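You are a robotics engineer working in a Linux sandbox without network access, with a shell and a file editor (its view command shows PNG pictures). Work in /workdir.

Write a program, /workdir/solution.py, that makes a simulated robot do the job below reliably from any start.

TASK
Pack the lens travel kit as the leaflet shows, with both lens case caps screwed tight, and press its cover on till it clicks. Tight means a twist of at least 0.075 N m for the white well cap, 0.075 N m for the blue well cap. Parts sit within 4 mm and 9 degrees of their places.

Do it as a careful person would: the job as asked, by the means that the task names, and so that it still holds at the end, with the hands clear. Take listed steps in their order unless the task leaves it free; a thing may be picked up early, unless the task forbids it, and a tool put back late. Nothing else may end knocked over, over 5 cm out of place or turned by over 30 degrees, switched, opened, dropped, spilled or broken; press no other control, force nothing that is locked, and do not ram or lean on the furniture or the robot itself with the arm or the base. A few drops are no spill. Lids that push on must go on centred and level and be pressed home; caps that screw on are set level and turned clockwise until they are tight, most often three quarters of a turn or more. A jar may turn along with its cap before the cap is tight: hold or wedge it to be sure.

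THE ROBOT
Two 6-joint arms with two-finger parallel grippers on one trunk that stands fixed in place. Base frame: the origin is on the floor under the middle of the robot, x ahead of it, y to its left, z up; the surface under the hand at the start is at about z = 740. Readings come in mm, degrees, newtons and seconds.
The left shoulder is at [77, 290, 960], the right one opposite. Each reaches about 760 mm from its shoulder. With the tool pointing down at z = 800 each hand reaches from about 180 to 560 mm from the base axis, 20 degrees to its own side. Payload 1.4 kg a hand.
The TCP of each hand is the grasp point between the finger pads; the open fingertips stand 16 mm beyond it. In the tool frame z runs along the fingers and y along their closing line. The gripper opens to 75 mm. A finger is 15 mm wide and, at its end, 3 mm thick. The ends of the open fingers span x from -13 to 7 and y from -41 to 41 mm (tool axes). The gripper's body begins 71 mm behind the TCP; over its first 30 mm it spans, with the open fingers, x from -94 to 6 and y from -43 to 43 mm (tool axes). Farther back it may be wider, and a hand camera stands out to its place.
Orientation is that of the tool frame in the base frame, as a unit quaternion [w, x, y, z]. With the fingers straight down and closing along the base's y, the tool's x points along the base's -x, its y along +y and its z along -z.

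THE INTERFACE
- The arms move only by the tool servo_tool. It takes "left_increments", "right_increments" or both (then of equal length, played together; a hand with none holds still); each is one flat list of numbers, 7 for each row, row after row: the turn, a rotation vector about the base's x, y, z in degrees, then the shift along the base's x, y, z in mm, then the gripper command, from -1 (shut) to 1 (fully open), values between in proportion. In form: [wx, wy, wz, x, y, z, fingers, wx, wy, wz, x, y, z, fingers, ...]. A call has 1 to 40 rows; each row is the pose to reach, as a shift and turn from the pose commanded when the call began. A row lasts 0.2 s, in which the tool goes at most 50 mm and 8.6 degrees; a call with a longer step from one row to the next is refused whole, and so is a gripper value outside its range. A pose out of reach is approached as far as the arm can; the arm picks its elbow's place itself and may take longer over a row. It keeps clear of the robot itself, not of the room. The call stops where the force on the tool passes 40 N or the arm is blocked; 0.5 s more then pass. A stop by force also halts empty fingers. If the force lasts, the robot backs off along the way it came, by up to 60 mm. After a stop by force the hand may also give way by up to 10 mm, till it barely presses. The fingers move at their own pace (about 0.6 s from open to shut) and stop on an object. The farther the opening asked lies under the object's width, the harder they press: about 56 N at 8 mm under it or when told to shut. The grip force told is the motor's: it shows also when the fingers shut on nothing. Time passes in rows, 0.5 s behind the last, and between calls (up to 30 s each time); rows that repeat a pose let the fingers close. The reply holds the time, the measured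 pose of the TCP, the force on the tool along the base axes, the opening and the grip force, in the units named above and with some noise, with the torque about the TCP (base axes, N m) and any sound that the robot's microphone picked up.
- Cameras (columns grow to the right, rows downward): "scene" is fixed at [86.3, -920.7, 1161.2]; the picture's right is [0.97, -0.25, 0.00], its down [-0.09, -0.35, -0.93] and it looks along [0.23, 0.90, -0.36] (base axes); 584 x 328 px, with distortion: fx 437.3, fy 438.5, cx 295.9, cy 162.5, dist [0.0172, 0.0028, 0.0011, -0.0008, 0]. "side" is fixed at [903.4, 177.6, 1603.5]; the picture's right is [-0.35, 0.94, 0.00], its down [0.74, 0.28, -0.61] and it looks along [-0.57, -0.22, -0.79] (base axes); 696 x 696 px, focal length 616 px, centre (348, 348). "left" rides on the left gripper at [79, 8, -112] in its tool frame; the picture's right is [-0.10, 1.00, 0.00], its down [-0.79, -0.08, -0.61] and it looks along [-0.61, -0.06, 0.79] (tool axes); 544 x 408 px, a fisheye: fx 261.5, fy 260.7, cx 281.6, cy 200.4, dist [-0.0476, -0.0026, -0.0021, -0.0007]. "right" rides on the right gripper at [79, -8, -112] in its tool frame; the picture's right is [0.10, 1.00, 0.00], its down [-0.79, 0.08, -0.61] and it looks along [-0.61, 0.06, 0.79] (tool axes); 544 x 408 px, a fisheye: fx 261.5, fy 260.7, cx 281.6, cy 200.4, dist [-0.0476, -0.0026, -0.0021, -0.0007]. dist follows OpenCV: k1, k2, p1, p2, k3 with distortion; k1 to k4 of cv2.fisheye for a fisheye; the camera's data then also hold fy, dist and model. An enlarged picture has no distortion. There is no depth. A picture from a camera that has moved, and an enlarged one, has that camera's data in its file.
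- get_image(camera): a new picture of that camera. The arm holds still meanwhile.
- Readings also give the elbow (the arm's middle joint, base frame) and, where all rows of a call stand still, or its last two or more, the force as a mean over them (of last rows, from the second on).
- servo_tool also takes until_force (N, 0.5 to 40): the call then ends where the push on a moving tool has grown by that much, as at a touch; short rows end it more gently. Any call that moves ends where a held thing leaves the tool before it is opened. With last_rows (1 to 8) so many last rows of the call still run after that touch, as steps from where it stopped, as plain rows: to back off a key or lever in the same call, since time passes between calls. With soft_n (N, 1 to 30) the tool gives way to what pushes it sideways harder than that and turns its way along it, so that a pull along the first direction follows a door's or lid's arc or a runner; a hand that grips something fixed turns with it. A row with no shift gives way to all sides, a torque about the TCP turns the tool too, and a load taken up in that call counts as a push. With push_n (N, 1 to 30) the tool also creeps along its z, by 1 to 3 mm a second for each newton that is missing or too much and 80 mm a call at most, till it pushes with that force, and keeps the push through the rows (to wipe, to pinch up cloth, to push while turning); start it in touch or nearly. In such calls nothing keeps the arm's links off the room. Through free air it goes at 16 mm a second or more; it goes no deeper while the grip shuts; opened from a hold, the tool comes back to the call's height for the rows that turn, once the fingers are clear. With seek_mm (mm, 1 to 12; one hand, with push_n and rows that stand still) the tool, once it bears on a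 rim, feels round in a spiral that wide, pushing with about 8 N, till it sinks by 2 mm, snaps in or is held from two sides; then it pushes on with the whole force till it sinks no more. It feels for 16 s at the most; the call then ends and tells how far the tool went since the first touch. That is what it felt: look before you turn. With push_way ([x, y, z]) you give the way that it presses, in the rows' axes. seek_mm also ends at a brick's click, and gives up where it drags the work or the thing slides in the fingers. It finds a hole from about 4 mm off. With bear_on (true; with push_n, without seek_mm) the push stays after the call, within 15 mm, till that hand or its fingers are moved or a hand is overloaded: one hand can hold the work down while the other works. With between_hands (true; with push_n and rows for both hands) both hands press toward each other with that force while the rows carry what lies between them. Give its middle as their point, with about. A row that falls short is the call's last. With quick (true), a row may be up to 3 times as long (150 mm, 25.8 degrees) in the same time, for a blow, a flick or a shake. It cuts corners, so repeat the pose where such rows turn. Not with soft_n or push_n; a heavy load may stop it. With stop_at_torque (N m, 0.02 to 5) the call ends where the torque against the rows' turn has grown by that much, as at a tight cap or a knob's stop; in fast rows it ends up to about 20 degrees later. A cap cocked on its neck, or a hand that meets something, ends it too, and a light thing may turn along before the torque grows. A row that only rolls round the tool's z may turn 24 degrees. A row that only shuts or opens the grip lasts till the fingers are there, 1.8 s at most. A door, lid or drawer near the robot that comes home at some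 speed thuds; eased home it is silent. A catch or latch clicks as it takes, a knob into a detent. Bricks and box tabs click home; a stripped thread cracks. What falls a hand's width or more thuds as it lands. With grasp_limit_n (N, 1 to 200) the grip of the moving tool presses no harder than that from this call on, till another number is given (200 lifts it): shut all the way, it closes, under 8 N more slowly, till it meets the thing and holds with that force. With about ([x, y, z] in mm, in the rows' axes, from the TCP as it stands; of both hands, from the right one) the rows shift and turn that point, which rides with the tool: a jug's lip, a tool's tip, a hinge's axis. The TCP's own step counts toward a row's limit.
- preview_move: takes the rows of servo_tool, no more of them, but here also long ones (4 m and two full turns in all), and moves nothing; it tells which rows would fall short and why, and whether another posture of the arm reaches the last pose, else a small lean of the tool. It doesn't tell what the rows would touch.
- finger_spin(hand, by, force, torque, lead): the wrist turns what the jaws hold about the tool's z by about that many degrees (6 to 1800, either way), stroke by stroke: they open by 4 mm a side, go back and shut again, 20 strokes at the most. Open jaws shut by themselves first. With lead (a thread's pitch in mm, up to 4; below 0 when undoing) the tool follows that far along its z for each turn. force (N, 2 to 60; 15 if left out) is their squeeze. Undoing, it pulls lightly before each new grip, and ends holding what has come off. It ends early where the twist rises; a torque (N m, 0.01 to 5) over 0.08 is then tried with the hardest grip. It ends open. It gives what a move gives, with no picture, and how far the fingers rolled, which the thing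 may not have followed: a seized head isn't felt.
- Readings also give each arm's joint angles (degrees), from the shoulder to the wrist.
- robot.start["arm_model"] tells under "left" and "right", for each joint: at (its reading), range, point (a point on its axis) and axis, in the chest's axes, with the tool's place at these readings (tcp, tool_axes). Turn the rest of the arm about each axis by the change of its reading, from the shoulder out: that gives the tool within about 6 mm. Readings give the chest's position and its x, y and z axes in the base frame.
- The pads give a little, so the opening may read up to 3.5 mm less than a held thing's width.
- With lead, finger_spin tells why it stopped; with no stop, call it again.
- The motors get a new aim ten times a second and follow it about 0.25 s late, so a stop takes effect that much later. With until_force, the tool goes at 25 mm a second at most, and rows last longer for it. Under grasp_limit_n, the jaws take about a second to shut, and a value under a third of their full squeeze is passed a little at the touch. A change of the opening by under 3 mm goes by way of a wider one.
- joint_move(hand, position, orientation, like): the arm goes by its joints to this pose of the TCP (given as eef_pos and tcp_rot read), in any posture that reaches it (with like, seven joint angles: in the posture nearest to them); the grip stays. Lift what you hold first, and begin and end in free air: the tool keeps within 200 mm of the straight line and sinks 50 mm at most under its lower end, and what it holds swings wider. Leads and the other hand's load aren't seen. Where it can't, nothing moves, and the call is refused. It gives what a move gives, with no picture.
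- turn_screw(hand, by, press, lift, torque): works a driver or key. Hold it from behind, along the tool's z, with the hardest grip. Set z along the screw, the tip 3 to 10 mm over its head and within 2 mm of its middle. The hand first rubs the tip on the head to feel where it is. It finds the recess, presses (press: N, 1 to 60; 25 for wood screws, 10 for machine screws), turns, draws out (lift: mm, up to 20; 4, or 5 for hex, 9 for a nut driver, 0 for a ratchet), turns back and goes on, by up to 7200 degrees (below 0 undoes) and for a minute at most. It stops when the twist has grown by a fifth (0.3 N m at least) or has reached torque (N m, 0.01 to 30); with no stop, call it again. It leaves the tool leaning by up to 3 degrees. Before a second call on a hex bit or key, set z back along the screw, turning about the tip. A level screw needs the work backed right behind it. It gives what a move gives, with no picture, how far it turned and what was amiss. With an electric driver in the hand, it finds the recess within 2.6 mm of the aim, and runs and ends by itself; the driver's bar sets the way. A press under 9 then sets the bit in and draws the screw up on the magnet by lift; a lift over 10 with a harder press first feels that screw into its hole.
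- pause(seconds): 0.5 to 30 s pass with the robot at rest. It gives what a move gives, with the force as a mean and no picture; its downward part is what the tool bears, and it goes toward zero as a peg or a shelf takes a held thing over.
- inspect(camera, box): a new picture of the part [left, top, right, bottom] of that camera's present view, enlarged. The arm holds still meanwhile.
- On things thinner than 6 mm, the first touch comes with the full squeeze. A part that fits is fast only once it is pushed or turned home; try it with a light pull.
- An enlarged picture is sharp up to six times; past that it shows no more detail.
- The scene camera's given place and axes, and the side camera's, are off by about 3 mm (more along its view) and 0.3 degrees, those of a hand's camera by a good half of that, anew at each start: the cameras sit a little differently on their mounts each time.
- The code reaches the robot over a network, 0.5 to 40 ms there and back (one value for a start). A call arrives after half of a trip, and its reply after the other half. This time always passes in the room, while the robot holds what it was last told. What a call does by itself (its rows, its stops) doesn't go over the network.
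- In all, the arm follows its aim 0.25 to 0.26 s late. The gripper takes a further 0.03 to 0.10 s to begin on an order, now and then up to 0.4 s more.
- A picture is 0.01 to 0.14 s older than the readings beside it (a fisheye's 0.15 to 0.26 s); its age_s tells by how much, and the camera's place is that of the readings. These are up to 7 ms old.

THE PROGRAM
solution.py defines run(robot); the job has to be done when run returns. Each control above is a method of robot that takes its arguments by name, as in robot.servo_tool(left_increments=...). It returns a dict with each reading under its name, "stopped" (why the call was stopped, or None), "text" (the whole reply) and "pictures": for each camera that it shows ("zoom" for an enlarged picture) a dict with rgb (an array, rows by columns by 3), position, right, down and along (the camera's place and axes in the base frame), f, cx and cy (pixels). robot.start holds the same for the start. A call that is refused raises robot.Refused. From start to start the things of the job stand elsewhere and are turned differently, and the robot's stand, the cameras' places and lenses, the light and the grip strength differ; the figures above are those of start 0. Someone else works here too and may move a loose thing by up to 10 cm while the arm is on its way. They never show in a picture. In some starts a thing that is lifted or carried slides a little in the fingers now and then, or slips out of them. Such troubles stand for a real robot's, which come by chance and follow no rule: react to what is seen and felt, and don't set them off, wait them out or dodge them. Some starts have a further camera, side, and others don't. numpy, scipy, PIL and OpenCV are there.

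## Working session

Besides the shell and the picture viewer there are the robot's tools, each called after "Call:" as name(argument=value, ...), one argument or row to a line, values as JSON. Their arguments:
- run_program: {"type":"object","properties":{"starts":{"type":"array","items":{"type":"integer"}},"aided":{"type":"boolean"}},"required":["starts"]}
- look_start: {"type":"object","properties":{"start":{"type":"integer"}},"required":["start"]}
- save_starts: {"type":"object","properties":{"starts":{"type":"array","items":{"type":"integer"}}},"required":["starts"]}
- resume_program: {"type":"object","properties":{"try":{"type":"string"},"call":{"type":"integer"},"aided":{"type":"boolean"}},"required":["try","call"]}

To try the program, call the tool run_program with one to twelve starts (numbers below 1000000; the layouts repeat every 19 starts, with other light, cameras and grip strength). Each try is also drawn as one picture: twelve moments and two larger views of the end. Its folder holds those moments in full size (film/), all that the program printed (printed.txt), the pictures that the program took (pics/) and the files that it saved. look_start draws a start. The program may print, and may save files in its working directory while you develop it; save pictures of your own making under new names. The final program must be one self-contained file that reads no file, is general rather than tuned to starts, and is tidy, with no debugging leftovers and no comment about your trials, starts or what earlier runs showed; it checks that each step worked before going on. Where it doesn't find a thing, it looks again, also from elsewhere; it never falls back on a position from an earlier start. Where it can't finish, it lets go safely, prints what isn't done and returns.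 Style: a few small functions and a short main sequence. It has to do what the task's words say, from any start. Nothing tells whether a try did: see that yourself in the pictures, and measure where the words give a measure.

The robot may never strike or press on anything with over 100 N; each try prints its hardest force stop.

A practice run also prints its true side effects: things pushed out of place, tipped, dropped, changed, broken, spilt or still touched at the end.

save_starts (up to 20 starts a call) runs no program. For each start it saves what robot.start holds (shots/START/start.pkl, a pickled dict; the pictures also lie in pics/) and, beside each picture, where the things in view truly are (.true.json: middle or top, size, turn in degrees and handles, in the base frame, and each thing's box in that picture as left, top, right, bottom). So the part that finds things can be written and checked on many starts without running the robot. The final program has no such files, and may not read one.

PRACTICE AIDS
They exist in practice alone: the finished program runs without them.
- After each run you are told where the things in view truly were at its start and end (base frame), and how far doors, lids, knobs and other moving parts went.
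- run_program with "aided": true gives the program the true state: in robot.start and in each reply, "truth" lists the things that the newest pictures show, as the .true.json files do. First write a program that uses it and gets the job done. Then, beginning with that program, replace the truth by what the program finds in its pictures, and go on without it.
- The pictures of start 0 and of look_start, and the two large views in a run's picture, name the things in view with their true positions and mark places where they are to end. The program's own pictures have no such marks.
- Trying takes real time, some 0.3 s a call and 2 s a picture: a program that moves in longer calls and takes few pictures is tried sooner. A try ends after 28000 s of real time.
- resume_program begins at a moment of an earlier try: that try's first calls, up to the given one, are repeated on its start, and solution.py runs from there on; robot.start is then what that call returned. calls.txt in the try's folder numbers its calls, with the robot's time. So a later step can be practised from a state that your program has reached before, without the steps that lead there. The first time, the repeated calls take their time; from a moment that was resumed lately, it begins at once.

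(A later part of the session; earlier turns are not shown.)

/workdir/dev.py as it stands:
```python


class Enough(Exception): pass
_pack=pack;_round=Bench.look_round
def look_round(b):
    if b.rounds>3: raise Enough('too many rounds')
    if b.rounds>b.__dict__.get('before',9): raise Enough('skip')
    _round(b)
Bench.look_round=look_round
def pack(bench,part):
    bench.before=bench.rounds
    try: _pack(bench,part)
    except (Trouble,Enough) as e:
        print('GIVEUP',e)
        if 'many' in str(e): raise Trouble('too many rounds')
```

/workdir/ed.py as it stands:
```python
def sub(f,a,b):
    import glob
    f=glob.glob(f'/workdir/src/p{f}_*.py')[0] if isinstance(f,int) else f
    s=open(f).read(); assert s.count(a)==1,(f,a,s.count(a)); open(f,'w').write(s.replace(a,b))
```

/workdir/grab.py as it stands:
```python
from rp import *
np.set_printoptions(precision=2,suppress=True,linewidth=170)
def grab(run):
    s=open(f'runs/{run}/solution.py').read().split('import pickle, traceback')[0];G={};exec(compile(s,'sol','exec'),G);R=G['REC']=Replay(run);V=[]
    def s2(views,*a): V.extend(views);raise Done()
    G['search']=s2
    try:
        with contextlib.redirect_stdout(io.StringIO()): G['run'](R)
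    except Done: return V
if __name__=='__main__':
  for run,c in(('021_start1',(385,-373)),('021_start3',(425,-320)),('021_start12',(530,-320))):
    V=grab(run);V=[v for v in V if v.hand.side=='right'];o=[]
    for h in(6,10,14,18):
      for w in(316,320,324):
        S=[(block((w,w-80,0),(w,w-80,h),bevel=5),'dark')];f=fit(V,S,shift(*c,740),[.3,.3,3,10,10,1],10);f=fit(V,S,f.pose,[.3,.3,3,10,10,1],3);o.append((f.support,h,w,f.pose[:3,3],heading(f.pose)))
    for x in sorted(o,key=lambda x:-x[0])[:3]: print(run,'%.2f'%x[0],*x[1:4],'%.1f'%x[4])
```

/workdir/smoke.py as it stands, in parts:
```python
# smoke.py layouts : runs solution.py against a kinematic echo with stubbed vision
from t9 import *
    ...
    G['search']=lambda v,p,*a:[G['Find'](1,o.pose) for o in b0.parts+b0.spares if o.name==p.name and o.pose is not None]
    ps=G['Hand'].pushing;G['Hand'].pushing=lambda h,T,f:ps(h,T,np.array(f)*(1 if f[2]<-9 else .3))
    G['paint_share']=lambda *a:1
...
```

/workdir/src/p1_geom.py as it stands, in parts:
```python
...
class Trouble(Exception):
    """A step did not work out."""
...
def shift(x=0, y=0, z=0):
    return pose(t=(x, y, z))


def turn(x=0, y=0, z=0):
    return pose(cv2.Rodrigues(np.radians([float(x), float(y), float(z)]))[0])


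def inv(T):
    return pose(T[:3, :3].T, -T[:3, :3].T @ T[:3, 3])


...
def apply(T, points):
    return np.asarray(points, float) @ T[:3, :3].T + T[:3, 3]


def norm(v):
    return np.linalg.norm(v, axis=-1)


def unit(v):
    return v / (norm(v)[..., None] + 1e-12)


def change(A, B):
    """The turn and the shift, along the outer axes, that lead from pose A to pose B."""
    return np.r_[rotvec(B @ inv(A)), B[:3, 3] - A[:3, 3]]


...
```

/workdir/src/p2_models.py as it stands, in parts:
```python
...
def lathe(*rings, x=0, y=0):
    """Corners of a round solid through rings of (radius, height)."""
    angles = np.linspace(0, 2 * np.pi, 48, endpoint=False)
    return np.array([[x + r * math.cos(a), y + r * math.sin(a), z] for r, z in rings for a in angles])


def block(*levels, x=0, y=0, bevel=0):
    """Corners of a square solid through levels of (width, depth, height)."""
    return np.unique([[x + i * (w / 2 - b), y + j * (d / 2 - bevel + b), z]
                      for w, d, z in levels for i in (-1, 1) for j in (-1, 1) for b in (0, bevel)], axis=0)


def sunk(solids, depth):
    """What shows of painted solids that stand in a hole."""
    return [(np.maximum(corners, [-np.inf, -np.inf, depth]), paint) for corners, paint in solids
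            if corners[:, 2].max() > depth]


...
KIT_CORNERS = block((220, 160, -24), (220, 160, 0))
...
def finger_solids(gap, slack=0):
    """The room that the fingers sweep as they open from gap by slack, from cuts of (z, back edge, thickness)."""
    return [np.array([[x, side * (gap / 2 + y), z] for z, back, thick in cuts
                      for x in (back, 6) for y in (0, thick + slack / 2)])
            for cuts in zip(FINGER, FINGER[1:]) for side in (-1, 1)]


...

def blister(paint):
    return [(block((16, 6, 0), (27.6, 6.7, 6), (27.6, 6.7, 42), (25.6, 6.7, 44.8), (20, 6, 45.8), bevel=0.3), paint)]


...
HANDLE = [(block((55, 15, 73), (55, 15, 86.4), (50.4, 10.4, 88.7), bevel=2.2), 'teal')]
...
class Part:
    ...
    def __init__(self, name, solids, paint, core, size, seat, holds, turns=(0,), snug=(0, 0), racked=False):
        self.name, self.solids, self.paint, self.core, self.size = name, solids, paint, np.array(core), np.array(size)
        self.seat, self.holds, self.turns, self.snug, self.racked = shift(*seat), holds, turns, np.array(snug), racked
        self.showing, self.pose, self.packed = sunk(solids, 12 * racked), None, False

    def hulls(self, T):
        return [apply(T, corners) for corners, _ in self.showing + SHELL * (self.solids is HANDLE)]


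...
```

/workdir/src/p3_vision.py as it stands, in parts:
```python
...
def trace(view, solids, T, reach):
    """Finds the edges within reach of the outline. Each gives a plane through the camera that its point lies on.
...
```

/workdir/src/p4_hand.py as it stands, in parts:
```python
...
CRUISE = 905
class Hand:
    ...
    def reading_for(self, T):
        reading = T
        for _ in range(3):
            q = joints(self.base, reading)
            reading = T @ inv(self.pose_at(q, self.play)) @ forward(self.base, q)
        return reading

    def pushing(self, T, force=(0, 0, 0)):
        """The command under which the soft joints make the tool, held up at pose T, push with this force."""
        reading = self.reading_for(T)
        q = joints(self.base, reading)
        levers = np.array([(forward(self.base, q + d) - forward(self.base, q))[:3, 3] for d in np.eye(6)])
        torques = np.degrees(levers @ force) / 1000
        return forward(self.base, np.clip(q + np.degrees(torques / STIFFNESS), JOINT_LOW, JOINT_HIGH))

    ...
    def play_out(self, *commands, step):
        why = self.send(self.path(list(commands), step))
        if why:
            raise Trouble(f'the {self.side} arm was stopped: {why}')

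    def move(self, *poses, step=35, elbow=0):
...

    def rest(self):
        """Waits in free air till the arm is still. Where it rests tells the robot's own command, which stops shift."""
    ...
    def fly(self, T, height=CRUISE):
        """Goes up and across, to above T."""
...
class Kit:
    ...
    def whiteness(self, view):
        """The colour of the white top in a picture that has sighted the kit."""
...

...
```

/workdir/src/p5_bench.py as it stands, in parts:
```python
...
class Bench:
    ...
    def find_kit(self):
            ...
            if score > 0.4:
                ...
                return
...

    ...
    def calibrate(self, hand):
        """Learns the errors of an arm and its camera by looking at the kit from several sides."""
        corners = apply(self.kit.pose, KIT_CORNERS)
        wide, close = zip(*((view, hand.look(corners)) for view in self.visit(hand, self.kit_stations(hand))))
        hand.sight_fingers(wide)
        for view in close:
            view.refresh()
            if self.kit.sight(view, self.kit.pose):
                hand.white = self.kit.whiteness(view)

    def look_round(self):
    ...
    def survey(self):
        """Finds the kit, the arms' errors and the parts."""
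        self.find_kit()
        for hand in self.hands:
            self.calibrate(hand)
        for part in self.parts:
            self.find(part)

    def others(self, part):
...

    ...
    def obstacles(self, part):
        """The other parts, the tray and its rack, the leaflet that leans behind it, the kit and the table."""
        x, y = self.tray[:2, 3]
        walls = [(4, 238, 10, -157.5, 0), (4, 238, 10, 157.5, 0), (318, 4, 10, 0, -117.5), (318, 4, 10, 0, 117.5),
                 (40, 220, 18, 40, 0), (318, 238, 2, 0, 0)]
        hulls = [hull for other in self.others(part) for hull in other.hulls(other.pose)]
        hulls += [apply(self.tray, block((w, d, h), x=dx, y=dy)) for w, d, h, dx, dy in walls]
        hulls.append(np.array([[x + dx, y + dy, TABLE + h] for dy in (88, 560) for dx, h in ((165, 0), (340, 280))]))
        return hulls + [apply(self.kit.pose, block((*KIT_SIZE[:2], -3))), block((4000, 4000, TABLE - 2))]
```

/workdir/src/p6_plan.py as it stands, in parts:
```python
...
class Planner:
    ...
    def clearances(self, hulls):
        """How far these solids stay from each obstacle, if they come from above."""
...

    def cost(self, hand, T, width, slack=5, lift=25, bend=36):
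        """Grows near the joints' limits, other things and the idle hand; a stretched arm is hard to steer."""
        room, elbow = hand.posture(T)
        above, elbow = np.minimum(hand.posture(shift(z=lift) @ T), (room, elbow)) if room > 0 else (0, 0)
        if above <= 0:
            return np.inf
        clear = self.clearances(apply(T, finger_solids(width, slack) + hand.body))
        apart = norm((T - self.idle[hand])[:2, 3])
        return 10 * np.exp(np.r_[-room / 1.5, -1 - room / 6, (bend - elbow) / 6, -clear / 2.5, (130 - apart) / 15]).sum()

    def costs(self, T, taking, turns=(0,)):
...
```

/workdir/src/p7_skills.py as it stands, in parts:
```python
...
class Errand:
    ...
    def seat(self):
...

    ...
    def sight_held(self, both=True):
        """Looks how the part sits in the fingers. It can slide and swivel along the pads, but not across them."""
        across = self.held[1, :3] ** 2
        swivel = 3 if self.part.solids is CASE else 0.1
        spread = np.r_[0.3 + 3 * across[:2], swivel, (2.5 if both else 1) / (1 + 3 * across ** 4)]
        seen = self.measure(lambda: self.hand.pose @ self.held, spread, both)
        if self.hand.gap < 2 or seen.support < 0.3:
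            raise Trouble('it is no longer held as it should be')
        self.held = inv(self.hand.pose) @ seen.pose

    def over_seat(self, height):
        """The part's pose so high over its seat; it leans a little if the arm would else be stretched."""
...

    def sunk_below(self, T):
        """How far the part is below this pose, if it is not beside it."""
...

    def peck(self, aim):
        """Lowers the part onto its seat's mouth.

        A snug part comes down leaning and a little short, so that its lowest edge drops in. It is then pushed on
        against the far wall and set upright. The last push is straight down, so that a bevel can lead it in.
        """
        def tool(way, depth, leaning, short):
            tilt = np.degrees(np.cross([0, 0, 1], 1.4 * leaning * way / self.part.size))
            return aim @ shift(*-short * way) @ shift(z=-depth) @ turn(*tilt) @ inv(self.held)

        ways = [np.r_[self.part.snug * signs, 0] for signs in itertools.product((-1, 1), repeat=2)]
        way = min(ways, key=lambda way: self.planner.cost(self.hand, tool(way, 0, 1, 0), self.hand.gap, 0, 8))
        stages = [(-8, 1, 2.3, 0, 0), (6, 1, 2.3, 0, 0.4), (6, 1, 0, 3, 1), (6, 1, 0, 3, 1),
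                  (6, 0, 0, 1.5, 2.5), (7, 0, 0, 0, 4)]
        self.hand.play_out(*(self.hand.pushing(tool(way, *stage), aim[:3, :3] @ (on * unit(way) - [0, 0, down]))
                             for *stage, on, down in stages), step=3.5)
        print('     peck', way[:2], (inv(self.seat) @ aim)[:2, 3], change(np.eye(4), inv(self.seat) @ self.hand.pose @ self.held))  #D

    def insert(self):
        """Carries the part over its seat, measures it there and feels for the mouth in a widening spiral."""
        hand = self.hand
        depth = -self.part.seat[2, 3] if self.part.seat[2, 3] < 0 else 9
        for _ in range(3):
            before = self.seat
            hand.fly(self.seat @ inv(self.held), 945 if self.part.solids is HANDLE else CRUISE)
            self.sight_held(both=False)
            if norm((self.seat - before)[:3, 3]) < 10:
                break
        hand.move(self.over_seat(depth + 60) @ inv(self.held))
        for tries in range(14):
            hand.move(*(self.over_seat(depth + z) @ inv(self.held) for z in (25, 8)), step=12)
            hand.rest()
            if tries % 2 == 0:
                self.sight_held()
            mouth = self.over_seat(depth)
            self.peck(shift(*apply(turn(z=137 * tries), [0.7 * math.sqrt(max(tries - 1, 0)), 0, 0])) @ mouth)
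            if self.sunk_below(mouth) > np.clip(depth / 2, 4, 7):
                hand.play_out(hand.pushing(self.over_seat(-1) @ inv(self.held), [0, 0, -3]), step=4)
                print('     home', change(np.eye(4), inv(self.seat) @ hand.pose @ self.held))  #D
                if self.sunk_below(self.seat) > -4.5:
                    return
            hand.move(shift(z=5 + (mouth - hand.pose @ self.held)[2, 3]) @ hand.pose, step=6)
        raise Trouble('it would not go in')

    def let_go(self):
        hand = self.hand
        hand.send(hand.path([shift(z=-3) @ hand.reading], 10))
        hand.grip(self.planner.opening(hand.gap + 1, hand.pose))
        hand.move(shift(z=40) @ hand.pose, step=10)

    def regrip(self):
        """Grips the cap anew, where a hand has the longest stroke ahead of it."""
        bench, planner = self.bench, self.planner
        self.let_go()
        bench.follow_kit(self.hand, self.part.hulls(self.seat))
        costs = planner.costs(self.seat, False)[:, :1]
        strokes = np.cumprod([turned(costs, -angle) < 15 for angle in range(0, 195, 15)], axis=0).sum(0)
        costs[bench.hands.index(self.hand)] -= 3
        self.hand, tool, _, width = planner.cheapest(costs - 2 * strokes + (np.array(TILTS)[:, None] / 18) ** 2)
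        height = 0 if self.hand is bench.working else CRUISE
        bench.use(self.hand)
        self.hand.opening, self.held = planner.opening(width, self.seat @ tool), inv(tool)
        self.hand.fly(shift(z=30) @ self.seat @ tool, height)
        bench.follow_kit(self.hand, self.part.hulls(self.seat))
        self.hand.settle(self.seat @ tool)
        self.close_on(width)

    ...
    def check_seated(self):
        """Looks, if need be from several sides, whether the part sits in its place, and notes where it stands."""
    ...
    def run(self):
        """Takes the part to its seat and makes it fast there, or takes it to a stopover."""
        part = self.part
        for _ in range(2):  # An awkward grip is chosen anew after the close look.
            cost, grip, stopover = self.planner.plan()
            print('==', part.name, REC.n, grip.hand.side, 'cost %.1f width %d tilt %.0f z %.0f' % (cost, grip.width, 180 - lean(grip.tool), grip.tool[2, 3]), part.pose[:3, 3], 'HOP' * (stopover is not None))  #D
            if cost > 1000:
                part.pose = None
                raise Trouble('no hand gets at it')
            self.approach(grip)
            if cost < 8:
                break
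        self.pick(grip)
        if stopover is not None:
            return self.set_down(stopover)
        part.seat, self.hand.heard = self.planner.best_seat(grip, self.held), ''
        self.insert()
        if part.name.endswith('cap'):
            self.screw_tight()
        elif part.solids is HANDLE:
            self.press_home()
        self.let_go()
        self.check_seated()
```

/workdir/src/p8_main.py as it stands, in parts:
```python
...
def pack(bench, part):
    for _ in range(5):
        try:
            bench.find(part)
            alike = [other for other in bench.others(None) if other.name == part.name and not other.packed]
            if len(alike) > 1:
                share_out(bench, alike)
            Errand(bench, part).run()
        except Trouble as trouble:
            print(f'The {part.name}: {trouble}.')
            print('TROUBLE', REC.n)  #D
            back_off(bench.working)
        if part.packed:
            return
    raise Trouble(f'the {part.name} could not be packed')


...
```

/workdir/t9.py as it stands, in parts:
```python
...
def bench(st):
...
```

```bash
cd /workdir && cat > q.py <<'EOF'
from ed import sub
# 3 body
sub(2,'''def blister(paint):''','''TRUNK = [block((254, 854, 857), x=40), lathe((59, 1100), x=60, y=-300), lathe((59, 1100), x=60, y=300)]


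def blister(paint):''')
sub(6,'''        clear = self.clearances(apply(T, finger_solids(width, slack) + hand.body))
        apart = norm((T - self.idle[hand])[:2, 3])
        return 10 * np.exp(np.r_[-room / 1.5, -1 - room / 6, (bend - elbow) / 6, -clear / 2.5, (130 - apart) / 15]).sum()
''','''        solids = finger_solids(width, slack) + hand.body
        clear = self.clearances(apply(T, solids))
        if T[0, 3] < 350:  # The robot keeps off its trunk by its readings, and the trunk must not hide the part.
            sight = np.r_[block((2, 2, -112), x=79, y=8 * hand.sign), block((2, 2, 0))]
            clear = np.r_[clear, self.clearances([*apply(hand.reading_for(T), solids), apply(T, sight)])[:len(TRUNK)]]
        apart = norm((T - self.idle[hand])[:2, 3])
        failures = sum(failed is hand and norm((U - T)[:2, 3]) < 30 and np.trace(U[:3, :3].T @ T[:3, :3]) > 2.8
                       for failed, U in self.part.failures)
        margins = np.r_[room / 1.5, 1 + room / 6, (elbow - bend) / 6, clear / 2.5, (apart - 130) / 15]
        return 10 * np.exp(-margins).sum() + 15 * failures
''')
sub(5,'''        """The other parts, the tray and its rack, the leaflet that leans behind it, the kit and the table."""''','''        """The trunk, the other parts, the tray and its rack, the leaflet that leans behind it, the kit and the table."""''')
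sub(5,"hulls = [hull for other in self.others(part) for hull in other.hulls(other.pose)]","hulls = TRUNK + [hull for other in self.others(part) for hull in other.hulls(other.pose)]")
sub(2,"self.showing, self.pose, self.packed = sunk(solids, 12 * racked), None, False","self.showing, self.pose, self.packed, self.failures = sunk(solids, 12 * racked), None, False, []")
sub(8,"""            print('TROUBLE', REC.n)  #D
""","""            print('TROUBLE', REC.n)  #D
            part.failures.append((bench.working, bench.working.pose))
""")
EOF
python3 q.py; cat off.py | head -60; cat st.py
```

```text
# offline helpers
from dv import *
import time,sys,os
for _f in sorted(glob.glob('/workdir/src/p[0-9]_*.py')): exec(compile(open(_f).read(),_f,'exec'))
class Fake:
    def __init__(s,start): s.start=start
    def inspect(s,**k): return {'pictures':{'zoom':s.pic}}
def survey_views(st):
    L=pickle.load(open(f'/workdir/runs/009_start{st}/log.pkl','rb'))
    rb=Fake(pickle.load(open(f'/workdir/shots/{st}/start.pkl','rb')))
    H={s:Hand(rb,s) for s in('left','right')}; W=[];Z=[]
    for s,r,p,k in L:
        H[s].note(r); rb.pic=p; W.append(H[s].look())
        if k: rb.pic=k; Z.append(H[s].look())
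    return list(H.values()),W,Z
def show(view,items,scale=1):
    im=cv2.resize(np.uint8(np.clip(view.raw/view.hand.white*215,0,255)),None,fx=scale,fy=scale,interpolation=cv2.INTER_CUBIC)
    for c in cv2.findContours(view.free,cv2.RETR_LIST,cv2.CHAIN_APPROX_SIMPLE)[0]: cv2.polylines(im,[np.int32(c*scale)],True,(255,140,0),1)
    for solids,T in items:
        X=outline(view,solids,T)[0]
        for u in (view.project(apply(T,X))+.5)*scale-.5: cv2.circle(im,(int(round(u[0])),int(round(u[1]))),1 if scale>1 else 0,(255,0,0) if solids is KIT_PRINT else (0,255,0),-1)
    return im
def sheet(ims,f,cols=4,size=None):
    if size: ims=[cv2.resize(i,(size,size*i.shape[0]//i.shape[1]),interpolation=cv2.INTER_AREA) for i in ims]
    ims=list(ims)+[ims[0]*0]*(-len(ims)%cols)
    save(f,np.vstack([np.hstack(ims[i:i+cols]) for i in range(0,len(ims),cols)]))
class _H: pass
def shot_view(s):
    h=_H();h.q=None;h.play=0;h.gap=s['gap'];h.white=s['white'];h.mount=inv(s['tool'])@s['pose'];h.pose_at=lambda *a:s['tool'];h.side=s['side']
    return View(h,dict(rgb=s['raw'],f=s['f'],cx=s['centre'][0]+.5,cy=s['centre'][1]+.5))
def tri(V,U):
    A=np.zeros((3,3));b=np.zeros(3)
    for v,u in zip(V,U):
        if u is None: continue
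        d=unit(v.rays(np.array(u,float)));P=np.eye(3)-np.outer(d,d);A+=P;b+=P@v.pose[:3,3]
    return np.linalg.solve(A,b)
def plan_view(v,T,w,h,s):
    x,y=np.meshgrid((np.arange(int(w*s))+.5)/s-w/2,h/2-(np.arange(int(h*s))+.5)/s)
    return np.uint8(np.clip(sample(v.raw,v.project(apply(T,np.dstack([x,y,0*x]))))/v.hand.white*215,0,255))
def scatter(x,y,r,size=400,ry=None,txt=''):
    ry=ry or r;im=np.full((size,size,3),255,np.uint8)
    for t in np.linspace(0,size-1,9).astype(int): im[t]=225;im[:,t]=225
    im[size//2]=150;im[:,size//2]=150
    for a,b in zip(x,y): cv2.circle(im,(int((a/r+1)*size/2),int((1-b/ry)*size/2)),2,(200,0,0),-1)
    cv2.putText(im,'%s +-%g,%g'%(txt,r,ry),(4,14),0,.5,(0,0,0));return im
def read_pose(r, side):
    w, x, y, z = r[side + '_tcp_rot']
    return pose(Rotation.from_quat([x, y, z, w]).as_matrix(), r[side + '_eef_pos'])
def read_log(run):
    d=glob.glob(f'/workdir/runs/{run}')[0]
    return [l for f in sorted(glob.glob(d+'/log[0-9]*.pkl')) for l in pickle.load(open(f,'rb'))]
def unpack(r):
    r=dict(r)
    if 'pictures' in r: r['pictures']={c:dict(p,rgb=cv2.imdecode(p['rgb'],1)) for c,p in r['pictures'].items()}
    return r
class Done(BaseException): pass
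class Replay:
    Refused=type('Refused',(Exception,),{})
    def __init__(s,run,stop=None,lenient=False): s.L=read_log(run); s.start=unpack(s.L[0][2]); s.n=0; s.stop=stop or len(s.L)-1; s.lenient=lenient
    def __getattr__(s,name):
# state(run,N) -> locals of the run's own solution at call N
from rp import *
import off
def state(run,N):
    LOC={}
    class Stop(Done):
        def __init__(s):
            f=sys._getframe();fr=[]
            while f: fr.append(f);f=f.f_back
            for f in fr[::-1]:
                if f.f_code.co_filename=='sol': LOC.update(f.f_locals)
    off.Done=Stop
    G,F=replay(run,N);return G,F,LOC
```

```bash
cd /workdir && cat > q.py <<'EOF'
from ed import sub
s=open('src/p7_skills.py').read()
a=s.index("    def peck(self, aim):");b=s.index("    def let_go(self):")
new='''    def peck(self, aim, choice):
        """Lowers the part onto its seat's mouth.

        A snug part comes down leaning and a little short, so that its lowest edge drops in. It is then slid, with
        little weight on it, against the far wall and set upright. The last push is straight down, so that a bevel
        can lead it in. choice picks one of the ways in that the hand has room for.
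        """
        def tool(depth, leaning, short):
            tilt = np.degrees(np.cross([0, 0, 1], 1.4 * leaning / self.part.size))
            return aim @ shift(*-2 * short) @ shift(z=-depth) @ turn(*tilt) @ inv(self.held)

        ways = np.unique([np.r_[self.part.snug * signs, 0] for signs in itertools.product((-1, 1), repeat=2)], axis=0)
        none = np.zeros(3)
        costs = np.minimum([self.planner.cost(self.hand, tool(0, way, none), self.hand.gap, 0, 8) for way in ways], 1e3)
        way = short = ways[costs.argsort()[choice % np.sum(costs < costs.min() + 5)]]
        stages = [(-8, way, short, none, 0), (4, way, short, none, 1)]
        for along in [along for along in np.diag(way)[::-1] if along.any()]:
            short = short - along
            push = 1.4 * (way - short + along)
            stages += [(4, way, short, push, 1), (1, way, short, push, 0.3), (1, way, short, push, 0.3)]
        stages += [(6, way, none, 2.8 * unit(way), 2), (6, none, none, 1.5 * unit(way), 2.5), (7, none, none, none, 4)]
        self.hand.play_out(*(self.hand.pushing(tool(*stage), aim[:3, :3] @ (push - [0, 0, down]))
                             for *stage, push, down in stages), step=3.5)
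        print('     peck', way[:2], (inv(self.seat) @ aim)[:2, 3], change(np.eye(4), inv(self.seat) @ self.hand.pose @ self.held))  #D

    def carry(self):
        """Brings the part high over its seat, and follows if the kit is moved meanwhile."""
        for _ in range(3):
            before = self.seat
            self.hand.fly(self.seat @ inv(self.held), 945 if self.part.solids is HANDLE else CRUISE)
            self.sight_held(both=False)
            if norm((self.seat - before)[:3, 3]) < 10:
                return

    def insert(self):
        """Measures the part just over its seat, feels for the mouth in a widening spiral and pushes the part home."""
        hand = self.hand
        depth = -self.part.seat[2, 3] if self.part.seat[2, 3] < 0 else 9
        hand.move(self.over_seat(depth + 60) @ inv(self.held))
        for choice, repeat in itertools.product(range(10), (False, True)):
            hand.move(*(self.over_seat(depth + z) @ inv(self.held) for z in (25, 8)), step=12)
            hand.rest()
            if not repeat:
                self.sight_held()
                aside = apply(turn(z=137 * choice), [0.85 * math.sqrt(choice), 0, 0])
            mouth = self.over_seat(depth)
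            self.peck(shift(*aside) @ mouth, choice)
            if self.sunk_below(mouth) > np.clip(depth / 2, 4, 7):
                hand.play_out(hand.pushing(self.over_seat(-1) @ inv(self.held), [0, 0, -3]), step=4)
                print('     home', change(np.eye(4), inv(self.seat) @ hand.pose @ self.held))  #D
                if self.sunk_below(self.seat) > -max(4.5, 0.4 * depth):
                    return
            miss = aside + (mouth - hand.pose @ self.held)[:3, 3]
            aside[:2] += np.clip(miss[:2] / 2, -2, 2)
            hand.move(shift(z=5 + miss[2]) @ hand.pose, step=6)
        raise Trouble('it would not go in')

'''
open('src/p7_skills.py','w').write(s[:a]+new+s[b:])
sub(7,"""        self.insert()
""","""        self.carry()
        self.insert()
""")
sub(7,"""        if self.hand.gap < 2 or seen.support < 0.3:
            raise Trouble('it is no longer held as it should be')
        self.held = inv(self.hand.pose) @ seen.pose
""","""        if self.hand.gap < 2:
            raise Trouble('it slipped out of the fingers')
        if seen.support > 0.3:
            self.held = inv(self.hand.pose) @ seen.pose
""")
sub(7,"""        self.let_go()
        self.check_seated()
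""","""        self.let_go()
        if 'pop' in self.hand.heard:
            raise Trouble('it popped off again')
        self.check_seated()
""")
sub(5,'''        """Learns the errors of an arm and its camera by looking at the kit from several sides."""
        corners = apply(self.kit.pose, KIT_CORNERS)
''','''        """Learns the errors of an arm and its camera by looking at the kit from several sides; tells how often it saw it."""
        corners, sights = apply(self.kit.pose, KIT_CORNERS), 0
''')
sub(5,'''                hand.white = self.kit.whiteness(view)
''','''                hand.white, sights = self.kit.whiteness(view), sights + 1
        return sights
''')
sub(5,'''        self.find_kit()
        for hand in self.hands:
            self.calibrate(hand)
''','''        for _ in range(3):
            self.find_kit()
            if all(self.calibrate(hand) > 2 for hand in self.hands):
                break
        else:
            raise Trouble("the kit's base cannot be measured")
''')
sub('smoke.py',"lambda h,T,f:ps","lambda h,T,f=(0,0,0):ps")
EOF
python3 q.py; ./build.sh dev.py rec.py
for r in runs/031*/printed.txt; do grep ' kit ' $r | head -8 | awk '{printf "%s/%s ", $3,$4}'; echo; done
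export OMP_NUM_THREADS=1; (timeout 550 python3 smoke.py 8 15 > tmp/o1.txt 2>&1 &) ; timeout 550 python3 t9.py 8 14 15 17 13 18; sleep 5; cat tmp/o1.txt
```

```text
0.99/992 0.99/1179 1.00/1151 1.00/1071 0.96/1402 0.98/1206 0.99/1194 0.99/1157 
1.00/1631 1.00/1381 1.00/1427 1.00/1267 1.00/1182 1.00/1052 0.97/1179 1.00/1269 
0.98/1382 0.97/1207 0.99/1273 1.00/1152 1.00/1242 1.00/1159 0.97/1291 0.98/1310 
0.96/1140 0.97/1038 1.00/1266 1.00/1289 0.86/759 1.00/1128 0.98/1079 1.00/1186 
0.94/1039 0.99/1062 1.00/1064 1.00/1351 0.95/1022 1.00/1457 0.99/1054 1.00/1136 
0.94/1102 0.97/1226 0.99/1513 1.00/1350 0.99/1014 0.99/1026 0.99/1068 0.98/1227 
0.95/1178 0.99/1065 0.99/1582 1.00/1244 1.00/792 1.00/892 0.97/1136 0.98/1377 
0.91/928 0.98/935 1.00/1073 1.00/1230 0.90/823 0.99/1111 1.00/1117 1.00/1269 
0.99/1014 0.99/1179 1.00/1124 1.00/1002 1.00/1109 1.00/1219 0.98/1065 0.99/1189 
0.97/961 0.99/1160 1.00/1061 1.00/1049 0.97/1071 0.96/1078 0.97/1247 0.97/1207 
0.99/1069 0.99/1105 1.00/1270 1.00/1084 0.98/1249 0.99/1303 0.98/1216 0.97/1186 
0.96/1045 1.00/1189 1.00/1072 1.00/1142 0.97/1231 1.00/1418 1.00/1054 0.99/1018 
8; t68
14; blue cap c20 r w32 t30 z19 e112/92 ; blue bli c16 l w28 t5 z43 e138/137 ; t62
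15; t59
17; saline b c60 r w19 t68 z72 e14/81 HOP [ 636. -256.]; t54
13; lens cas c13 r w26 t25 z27 e62/14 HOP [ 467. -403.]; cover c15 l w15 t35 z92 e36/63 ; t49
18; t56
8 | calls 772 pics 285 t 870 cpu 90 | twist right tilt 5 turn 197 False 31.5 [-19.28  10.11 - | twist right tilt 2 turn 80 True 31.5 [ -3.45   7.57 -29 | twist right tilt 5 turn 0 True 31.5 [-13.25  18.32 -29. | twist right tilt 10 turn 185 False 31.5 [-23.73  -7.09 | twist right tilt 3 turn 92 True 31.5 [-14.46  -2.25 -34 | twist right tilt 6 turn 0 True 31.5 [-18.68   1.13 -34. | The kit is packed and its cover has clicked on.
15 | calls 772 pics 285 t 826 cpu 179 | twist right tilt 5 turn 190 False 31.5 [-16.07 -16.48 - | twist right tilt 1 turn 87 True 31.5 [ -2.57  -3.29 -18 | twist right tilt 3 turn 0 True 31.5 [-12.21  -2.07 -18. | twist right tilt 5 turn 182 False 31.5 [ 21.9  -2.3 -16 | twist right tilt 1 turn 95 True 31.5 [  4.94   1.45 -16 | twist right tilt 2 turn -0 True 31.5 [  6.62  -7.41 -16 | The kit is packed and its cover has clicked on.
```

```bash
cd /workdir && cat sv.py t10.py t11.py | head -80; ls tmp/*.pkl | head -60; mkdir -p bak/src_034 && cp src/* bak/src_034/
```

```text
# sv.py : caches the first look round's views of runs in tmp/sv_run.pkl ; load with views(run)
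from grab import *
from off import _H
def cache(run):
    V=grab(run)
    if V: pickle.dump([dict(raw=v.raw,f=v.f,centre=v.centre,pose=v.pose,free=v.free,white=v.hand.white,side=v.hand.side) for v in V],open(f'tmp/sv_{run}.pkl','wb'))
def mkview(d):
    v=View.__new__(View);v.__dict__.update(d);v.hand=_H();v.hand.white=d['white'];v.hand.side=d['side'];v.rgb=cv2.GaussianBlur(np.float32(v.raw/d['white']),(0,0),0.8);return v
def views(run): return [mkview(d) for d in pickle.load(open(f'tmp/sv_{run}.pkl','rb'))]
RUNS=sorted(f[7:-4] for f in glob.glob('tmp/sv_*.pkl'))
if __name__=='__main__':
    for r in sys.argv[1:]:
        try: cache(r)
        except Exception as e: print(r,repr(e))
# t10.py name-substring : search on the cached look rounds
from sv import *
P={p.name:p for p in leaflet_parts()+spare_parts() if any(k in p.name for k in sys.argv[1].split(','))}
for run in RUNS[int(sys.argv[2])::2]:
    V=views(run)
    for p in P.values(): print(run,p.name[:8],*['%.2f %s'%(s,T[:3,3].round().astype(int)) for s,T in search(V,p)[:6] if s>.15])
from sv import *
A=leaflet_parts()+spare_parts();P={p.name:p for p in A if 'cap' not in p.name}
for run in [r for r in RUNS if r[:3]=='021' or r=='020_start6'][int(sys.argv[1])::2]:
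    V=views(run);o=[]
    for p in P.values():
        n=sum(q.name==p.name for q in A);F=search(V,p);S=[int(100*f.score) for f in F]+[0]*5;o.append('%s %d/%d'%(p.name[:4],S[n-1],S[n]))
    print(run[-7:],*o)
tmp/cal.pkl
tmp/cm_023_start0.pkl
tmp/cm_023_start1.pkl
tmp/cm_023_start12.pkl
tmp/cm_023_start2.pkl
tmp/cm_024_start10.pkl
tmp/cm_024_start12.pkl
tmp/cm_024_start17.pkl
tmp/cm_024_start18.pkl
tmp/cm_024_start9.pkl
tmp/cm_026_start10.pkl
tmp/cm_026_start17.pkl
tmp/cm_029_start10.pkl
tmp/cm_029_start29.pkl
tmp/cm_031_start46.pkl
tmp/cm_031_start53.pkl
tmp/cv_031_start41.pkl
tmp/cv_031_start42.pkl
tmp/cv_031_start43.pkl
tmp/cv_031_start44.pkl
tmp/cv_031_start45.pkl
tmp/cv_031_start46.pkl
tmp/cv_031_start49.pkl
tmp/cv_031_start51.pkl
tmp/cv_031_start52.pkl
tmp/cv_031_start53.pkl
tmp/cv_031_start54.pkl
tmp/cv_031_start55.pkl
tmp/held_021_start0.pkl
tmp/held_021_start12.pkl
tmp/held_021_start2.pkl
tmp/held_021_start3.pkl
tmp/held_021_start7.pkl
tmp/kv_021_start3.pkl
tmp/kv_021_start7.pkl
tmp/layA.pkl
tmp/layB.pkl
tmp/pk_021_start0.pkl
tmp/pk_021_start3.pkl
tmp/pk_031_start41.pkl
tmp/pk_031_start42.pkl
tmp/pk_031_start43.pkl
tmp/pk_031_start44.pkl
tmp/pk_031_start45.pkl
tmp/pk_031_start46.pkl
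tmp/pk_031_start49.pkl
tmp/pk_031_start51.pkl
tmp/pk_031_start53.pkl
tmp/pk_031_start54.pkl
tmp/pk_031_start55.pkl
tmp/sv_016_start3.pkl
tmp/sv_016_start7.pkl
tmp/sv_020_start0.pkl
tmp/sv_020_start1.pkl
tmp/sv_020_start6.pkl
tmp/sv_021_start0.pkl
tmp/sv_021_start1.pkl
tmp/sv_021_start12.pkl
tmp/sv_021_start2.pkl
tmp/sv_021_start3.pkl
```

```bash
cd /workdir && export OMP_NUM_THREADS=1; (timeout 570 python3 t10.py "white cap" 0 > tmp/o1.txt 2>&1; timeout 400 python3 t11.py 0 >> tmp/o1.txt 2>&1 ) & (timeout 570 python3 t10.py "white cap" 1 > tmp/o2.txt 2>&1; timeout 400 python3 t11.py 1 >> tmp/o2.txt 2>&1); wait; cat tmp/o1.txt tmp/o2.txt | cut -c1-220
```

```text
016_start3 white ca 0.85 [ 331 -234  744]
020_start0 white ca 0.93 [ 341 -291  745] 0.30 [289 -36 741] 0.22 [ 164 -381  743]
020_start6 white ca 0.76 [247 -80 740] 0.32 [445 -68 743] 0.21 [359 441 738]
021_start1 white ca 0.84 [ 245 -277  746] 0.23 [ 424 -397  745]
021_start2 white ca 0.83 [ 694 -432  744] 0.24 [336 -16 740]
021_start7 white ca 0.81 [ 539 -364  741] 0.17 [ 398 -139  747]
_start6 lens 79/31 blue 62/36 purp 65/36 mirr 68/42 wipe 94/28 twee 84/13 wand 90/0 solu 89/14 sali 84/0 clea 93/22 drop 86/13 cove 95/95 gree 53/33
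_start1 lens 74/19 blue 50/45 purp 53/39 mirr 66/65 wipe 91/34 twee 86/0 wand 86/3 solu 84/11 sali 75/0 clea 83/24 drop 92/13 cove 96/92 gree 59/21
_start2 lens 80/22 blue 61/46 purp 61/46 mirr 69/68 wipe 93/35 twee 82/0 wand 92/0 solu 83/0 sali 76/0 clea 76/27 drop 87/16 cove 89/87 gree 48/0
_start7 lens 76/25 blue 57/40 purp 53/2 mirr 65/31 wipe 90/30 twee 91/20 wand 87/0 solu 86/9 sali 75/0 clea 87/26 drop 92/18 cove 91/90 gree 68/8
016_start7 white ca 0.83 [ 538 -361  743] 0.18 [ 397 -137  746]
020_start1 white ca 0.84 [ 245 -277  746] 0.32 [ 425 -397  745] 0.17 [ 502 -516  744]
021_start0 white ca 0.94 [ 341 -291  745] 0.29 [289 -36 741] 0.22 [ 163 -385  744]
021_start12 white ca 0.82 [ 721 -463  742] 0.35 [ 556 -485  741] 0.20 [ 581 -336  746]
021_start3 white ca 0.88 [ 331 -234  744] 0.22 [ 381 -291  743]
_start0 lens 75/38 blue 61/41 purp 66/37 mirr 71/31 wipe 85/35 twee 88/0 wand 92/0 solu 84/0 sali 83/0 clea 88/21 drop 93/23 cove 94/19 gree 57/28
start12 lens 84/25 blue 55/34 purp 61/25 mirr 72/71 wipe 95/35 twee 90/13 wand 90/1 solu 89/11 sali 86/0 clea 95/21 drop 82/0 cove 86/86 gree 62/30
_start3 lens 82/26 blue 61/34 purp 52/0 mirr 69/28 wipe 91/37 twee 88/7 wand 87/1 solu 81/0 sali 69/0 clea 89/24 drop 80/22 cove 94/92 gree 54/14
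```

Call:
run_program(
  starts=[43,44,45,46,52,53,54,55,57,58,59,69],
  aided=true,
)

```text
start 43: the program ran to its end; ended at 1194 s after 810 calls; force stops 0; side effects: none; picture: runs/034_start43/film.png
truly, at the start (base frame, mm): travel kit base middle [353.0, -58.0, 752.0], turned 6.0 degrees; blue lens blister middle [307.0, 300.0, 769.0], turned -93.0 degrees; purple lens blister middle [305.0, 256.0, 769.0], turned -93.0 degrees; purple lens blister middle [302.0, 212.0, 769.0], turned -93.0 degrees; blue lens blister middle [298.0, 124.0, 769.0], turned -93.0 degrees; purple lens blister middle [255.0, 303.0, 769.0], turned -93.0 degrees; blue lens blister middle [253.0, 259.0, 769.0], turned -93.0 degrees; blue lens blister middle [248.0, 171.0, 769.0], turned -93.0 degrees; purple lens blister middle [246.0, 127.0, 769.0], turned -93.0 degrees; sealed solution bottle middle [232.0, -303.0, 779.0], turned -49.0 degrees; sealed saline bottle middle [252.0, -192.0, 775.0], turned 86.0 degrees; sealed cleaner bottle middle [643.0, -499.0, 775.0], turned 108.0 degrees; sealed drops bottle middle [584.0, -398.0, 770.0], turned 73.0 degrees; tweezers tube middle [415.0, -383.0, 779.0], turned -90.0 degrees; lens wand middle [415.0, -448.0, 774.0], turned -90.0 degrees; pocket mirror middle [415.0, -303.0, 778.0], turned -90.0 degrees
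truly, at the end (base frame, mm): travel kit base middle [351.0, -52.0, 752.0], turned 4.0 degrees; blue lens blister middle [277.0, -113.0, 770.0], turned 4.0 degrees; purple lens blister middle [324.0, -90.0, 770.0], turned 4.0 degrees; purple lens blister middle [322.0, -70.0, 770.0], turned 5.0 degrees; blue lens blister middle [273.0, -54.0, 770.0], turned 4.0 degrees; purple lens blister middle [325.0, -109.0, 770.0], turned 4.0 degrees; blue lens blister middle [274.0, -74.0, 770.0], turned 4.0 degrees; blue lens blister middle [276.0, -93.0, 770.0], turned 4.0 degrees; purple lens blister middle [321.0, -50.0, 770.0], turned 5.0 degrees; sealed solution bottle middle [270.0, -10.0, 781.0], turned -90.0 degrees; sealed saline bottle middle [315.0, -7.0, 781.0], turned 30.0 degrees; sealed cleaner bottle middle [360.0, -2.0, 781.0], turned -127.0 degrees; sealed drops bottle middle [399.0, 0.0, 776.0], turned -178.0 degrees; tweezers tube middle [433.0, 6.0, 779.0], turned 139.0 degrees; lens wand middle [436.0, -30.0, 774.0], turned -26.0 degrees; pocket mirror middle [392.0, -33.0, 778.0], turned 4.0 degrees
















































































































































































































































































































































































































































































































































































































































































































































































































































































































































































































































































































































































































































































































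






















































































































































































































































































































































































































































































































































































































































































































































































































































































































































































































































































































































































































































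calls 810 real 2059 cpu 158

start 44: the program ran to its end; ended at 1170 s after 795 calls; force stops 0; side effects: none; picture: runs/034_start44/film.png
truly, at the start (base frame, mm): travel kit base middle [365.0, 96.0, 752.0], turned 167.0 degrees; blue lens blister middle [363.0, 435.0, 769.0], turned -90.0 degrees; purple lens blister middle [363.0, 391.0, 769.0], turned -90.0 degrees; purple lens blister middle [363.0, 347.0, 769.0], turned -90.0 degrees; blue lens blister middle [363.0, 259.0, 769.0], turned -90.0 degrees; purple lens blister middle [311.0, 435.0, 769.0], turned -90.0 degrees; blue lens blister middle [311.0, 391.0, 769.0], turned -90.0 degrees; blue lens blister middle [311.0, 303.0, 769.0], turned -90.0 degrees; purple lens blister middle [311.0, 259.0, 769.0], turned -90.0 degrees; sealed solution bottle middle [432.0, -304.0, 779.0], turned 89.0 degrees; sealed saline bottle middle [540.0, -181.0, 779.0], turned -131.0 degrees; sealed cleaner bottle middle [586.0, -393.0, 775.0], turned -17.0 degrees; sealed drops bottle middle [322.0, -355.0, 770.0], turned 57.0 degrees; tweezers tube middle [465.0, -233.0, 779.0], turned -90.0 degrees; lens wand middle [465.0, -298.0, 774.0], turned -90.0 degrees; pocket mirror middle [465.0, -153.0, 778.0], turned -90.0 degrees
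truly, at the end (base frame, mm): travel kit base middle [366.0, 97.0, 752.0], turned 168.0 degrees; blue lens blister middle [453.0, 136.0, 770.0], turned 168.0 degrees; purple lens blister middle [406.0, 145.0, 770.0], turned 168.0 degrees; purple lens blister middle [402.0, 127.0, 770.0], turned 168.0 degrees; blue lens blister middle [449.0, 116.0, 770.0], turned 168.0 degrees; purple lens blister middle [394.0, 86.0, 770.0], turned 168.0 degrees; blue lens blister middle [446.0, 96.0, 770.0], turned 168.0 degrees; blue lens blister middle [441.0, 77.0, 770.0], turned 168.0 degrees; purple lens blister middle [398.0, 107.0, 770.0], turned 168.0 degrees; sealed solution bottle middle [432.0, 33.0, 781.0], turned -45.0 degrees; sealed saline bottle middle [388.0, 43.0, 781.0], turned 96.0 degrees; sealed cleaner bottle middle [344.0, 52.0, 781.0], turned 90.0 degrees; sealed drops bottle middle [305.0, 60.0, 776.0], turned -121.0 degrees; tweezers tube middle [271.0, 63.0, 779.0], turned 137.0 degrees; lens wand middle [278.0, 99.0, 774.0], turned 63.0 degrees; pocket mirror middle [322.0, 89.0, 778.0], turned 168.0 degrees






































































































































































































































































































































































































































































































































































































































































































































































































































































































































































































































































































































































































































































































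
































































































































































































































































































































































































































































































































































































































































































































































































































































































































































































































































































































































































































































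calls 795 real 2011 cpu 164

start 45: the program ran to its end; ended at 1188 s after 815 calls; force stops 0; side effects: none; picture: runs/034_start45/film.png
truly, at the start (base frame, mm): travel kit base middle [414.0, 143.0, 752.0], turned -107.0 degrees; blue lens blister middle [343.0, 502.0, 769.0], turned -89.0 degrees; purple lens blister middle [344.0, 458.0, 769.0], turned -89.0 degrees; purple lens blister middle [344.0, 414.0, 769.0], turned -89.0 degrees; blue lens blister middle [346.0, 326.0, 769.0], turned -89.0 degrees; purple lens blister middle [291.0, 501.0, 769.0], turned -89.0 degrees; blue lens blister middle [292.0, 457.0, 769.0], turned -89.0 degrees; blue lens blister middle [293.0, 369.0, 769.0], turned -89.0 degrees; purple lens blister middle [294.0, 325.0, 769.0], turned -89.0 degrees; sealed solution bottle middle [413.0, -321.0, 775.0], turned 141.0 degrees; sealed saline bottle middle [270.0, 39.0, 775.0], turned 85.0 degrees; sealed cleaner bottle middle [352.0, -17.0, 775.0], turned 174.0 degrees; sealed drops bottle middle [281.0, -264.0, 774.0], turned -46.0 degrees; tweezers tube middle [465.0, -183.0, 779.0], turned -90.0 degrees; lens wand middle [465.0, -248.0, 774.0], turned -90.0 degrees; pocket mirror middle [465.0, -103.0, 778.0], turned -90.0 degrees
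truly, at the end (base frame, mm): travel kit base middle [402.0, 143.0, 752.0], turned -104.0 degrees; blue lens blister middle [426.0, 217.0, 770.0], turned -104.0 degrees; purple lens blister middle [413.0, 171.0, 770.0], turned -105.0 degrees; purple lens blister middle [394.0, 176.0, 770.0], turned -105.0 degrees; blue lens blister middle [387.0, 228.0, 770.0], turned -104.0 degrees; purple lens blister middle [375.0, 181.0, 770.0], turned -104.0 degrees; blue lens blister middle [368.0, 233.0, 770.0], turned -104.0 degrees; blue lens blister middle [406.0, 223.0, 770.0], turned -104.0 degrees; purple lens blister middle [355.0, 186.0, 770.0], turned -105.0 degrees; sealed solution bottle middle [468.0, 207.0, 781.0], turned -98.0 degrees; sealed saline bottle middle [456.0, 163.0, 781.0], turned -65.0 degrees; sealed cleaner bottle middle [445.0, 119.0, 781.0], turned 39.0 degrees; sealed drops bottle middle [436.0, 81.0, 776.0], turned -75.0 degrees; tweezers tube middle [431.0, 46.0, 779.0], turned -75.0 degrees; lens wand middle [396.0, 56.0, 774.0], turned 46.0 degrees; pocket mirror middle [408.0, 99.0, 778.0], turned -104.0 degrees





















































































































































































































































































































































































































































































































































































































































































































































































































































































































































































































































































































































































































































































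

















































































































































































































































































































































































































































































































































































































































































































































































































































































































































































































































































































































































































































































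calls 815 real 1950 cpu 157

start 46: the program ran to its end; ended at 1206 s after 797 calls; force stops 0; side effects: none; picture: runs/034_start46/film.png
truly, at the start (base frame, mm): travel kit base middle [353.0, -40.0, 752.0], turned 62.0 degrees; blue lens blister middle [300.0, 355.0, 769.0], turned -91.0 degrees; purple lens blister middle [300.0, 311.0, 769.0], turned -91.0 degrees; purple lens blister middle [299.0, 267.0, 769.0], turned -91.0 degrees; blue lens blister middle [299.0, 179.0, 769.0], turned -91.0 degrees; purple lens blister middle [248.0, 355.0, 769.0], turned -91.0 degrees; blue lens blister middle [248.0, 311.0, 769.0], turned -91.0 degrees; blue lens blister middle [247.0, 223.0, 769.0], turned -91.0 degrees; purple lens blister middle [247.0, 179.0, 769.0], turned -91.0 degrees; sealed solution bottle middle [606.0, -443.0, 775.0], turned -70.0 degrees; sealed saline bottle middle [189.0, -393.0, 775.0], turned -149.0 degrees; sealed cleaner bottle middle [639.0, -291.0, 775.0], turned 151.0 degrees; sealed drops bottle middle [503.0, -118.0, 770.0], turned 154.0 degrees; tweezers tube middle [415.0, -333.0, 779.0], turned -90.0 degrees; lens wand middle [415.0, -398.0, 774.0], turned -90.0 degrees; pocket mirror middle [415.0, -253.0, 778.0], turned -90.0 degrees
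truly, at the end (base frame, mm): travel kit base middle [344.0, -31.0, 752.0], turned 59.0 degrees; blue lens blister middle [301.0, -96.0, 770.0], turned 59.0 degrees; purple lens blister middle [342.0, -65.0, 770.0], turned 59.0 degrees; purple lens blister middle [359.0, -76.0, 770.0], turned 59.0 degrees; blue lens blister middle [352.0, -128.0, 770.0], turned 59.0 degrees; purple lens blister middle [325.0, -55.0, 770.0], turned 59.0 degrees; blue lens blister middle [335.0, -117.0, 770.0], turned 59.0 degrees; blue lens blister middle [318.0, -106.0, 770.0], turned 59.0 degrees; purple lens blister middle [377.0, -86.0, 770.0], turned 59.0 degrees; sealed solution bottle middle [263.0, -74.0, 781.0], turned 79.0 degrees; sealed saline bottle middle [286.0, -35.0, 781.0], turned -180.0 degrees; sealed cleaner bottle middle [308.0, 4.0, 781.0], turned -74.0 degrees; sealed drops bottle middle [329.0, 38.0, 776.0], turned -102.0 degrees; tweezers tube middle [344.0, 69.0, 779.0], turned 149.0 degrees; lens wand middle [374.0, 51.0, 774.0], turned 29.0 degrees; pocket mirror middle [351.0, 13.0, 778.0], turned 59.0 degrees






































































































































































































































































































































































































































































































































































































































































































































































































































































































































































































































































































































































































































































































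
































































































































































































































































































































































































































































































































































































































































































































































































































































































































































































































































































































































































































































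calls 797 real 2036 cpu 165

start 52: the program ran to its end; ended at 1198 s after 832 calls; force stops 0; side effects: none; picture: runs/034_start52/film.png
truly, at the start (base frame, mm): travel kit base middle [317.0, 102.0, 752.0], turned -68.0 degrees; blue lens blister middle [299.0, 479.0, 769.0], turned -86.0 degrees; purple lens blister middle [302.0, 435.0, 769.0], turned -86.0 degrees; purple lens blister middle [304.0, 391.0, 769.0], turned -86.0 degrees; blue lens blister middle [310.0, 303.0, 769.0], turned -86.0 degrees; purple lens blister middle [247.0, 475.0, 769.0], turned -86.0 degrees; blue lens blister middle [250.0, 431.0, 769.0], turned -86.0 degrees; blue lens blister middle [255.0, 344.0, 769.0], turned -86.0 degrees; purple lens blister middle [258.0, 300.0, 769.0], turned -86.0 degrees; sealed solution bottle middle [518.0, -359.0, 775.0], turned 18.0 degrees; sealed saline bottle middle [473.0, 35.0, 775.0], turned -32.0 degrees; sealed cleaner bottle middle [313.0, -220.0, 779.0], turned 113.0 degrees; sealed drops bottle middle [480.0, -70.0, 774.0], turned -13.0 degrees; tweezers tube middle [415.0, -183.0, 779.0], turned -90.0 degrees; lens wand middle [415.0, -248.0, 774.0], turned -90.0 degrees; pocket mirror middle [415.0, -103.0, 778.0], turned -90.0 degrees
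truly, at the end (base frame, mm): travel kit base middle [315.0, 101.0, 752.0], turned -67.0 degrees; blue lens blister middle [289.0, 175.0, 770.0], turned -67.0 degrees; purple lens blister middle [289.0, 122.0, 770.0], turned -67.0 degrees; purple lens blister middle [270.0, 115.0, 770.0], turned -67.0 degrees; blue lens blister middle [271.0, 167.0, 770.0], turned -67.0 degrees; purple lens blister middle [308.0, 130.0, 770.0], turned -68.0 degrees; blue lens blister middle [252.0, 159.0, 770.0], turned -68.0 degrees; blue lens blister middle [234.0, 151.0, 770.0], turned -67.0 degrees; purple lens blister middle [252.0, 106.0, 770.0], turned -68.0 degrees; sealed solution bottle middle [330.0, 192.0, 781.0], turned 55.0 degrees; sealed saline bottle middle [346.0, 149.0, 781.0], turned -144.0 degrees; sealed cleaner bottle middle [365.0, 108.0, 781.0], turned 45.0 degrees; sealed drops bottle middle [380.0, 71.0, 776.0], turned 10.0 degrees; tweezers tube middle [397.0, 41.0, 779.0], turned 142.0 degrees; lens wand middle [364.0, 27.0, 774.0], turned -81.0 degrees; pocket mirror middle [346.0, 68.0, 778.0], turned -67.0 degrees





























































































































































































































































































































































































































































































































































































































































































































































































































































































































































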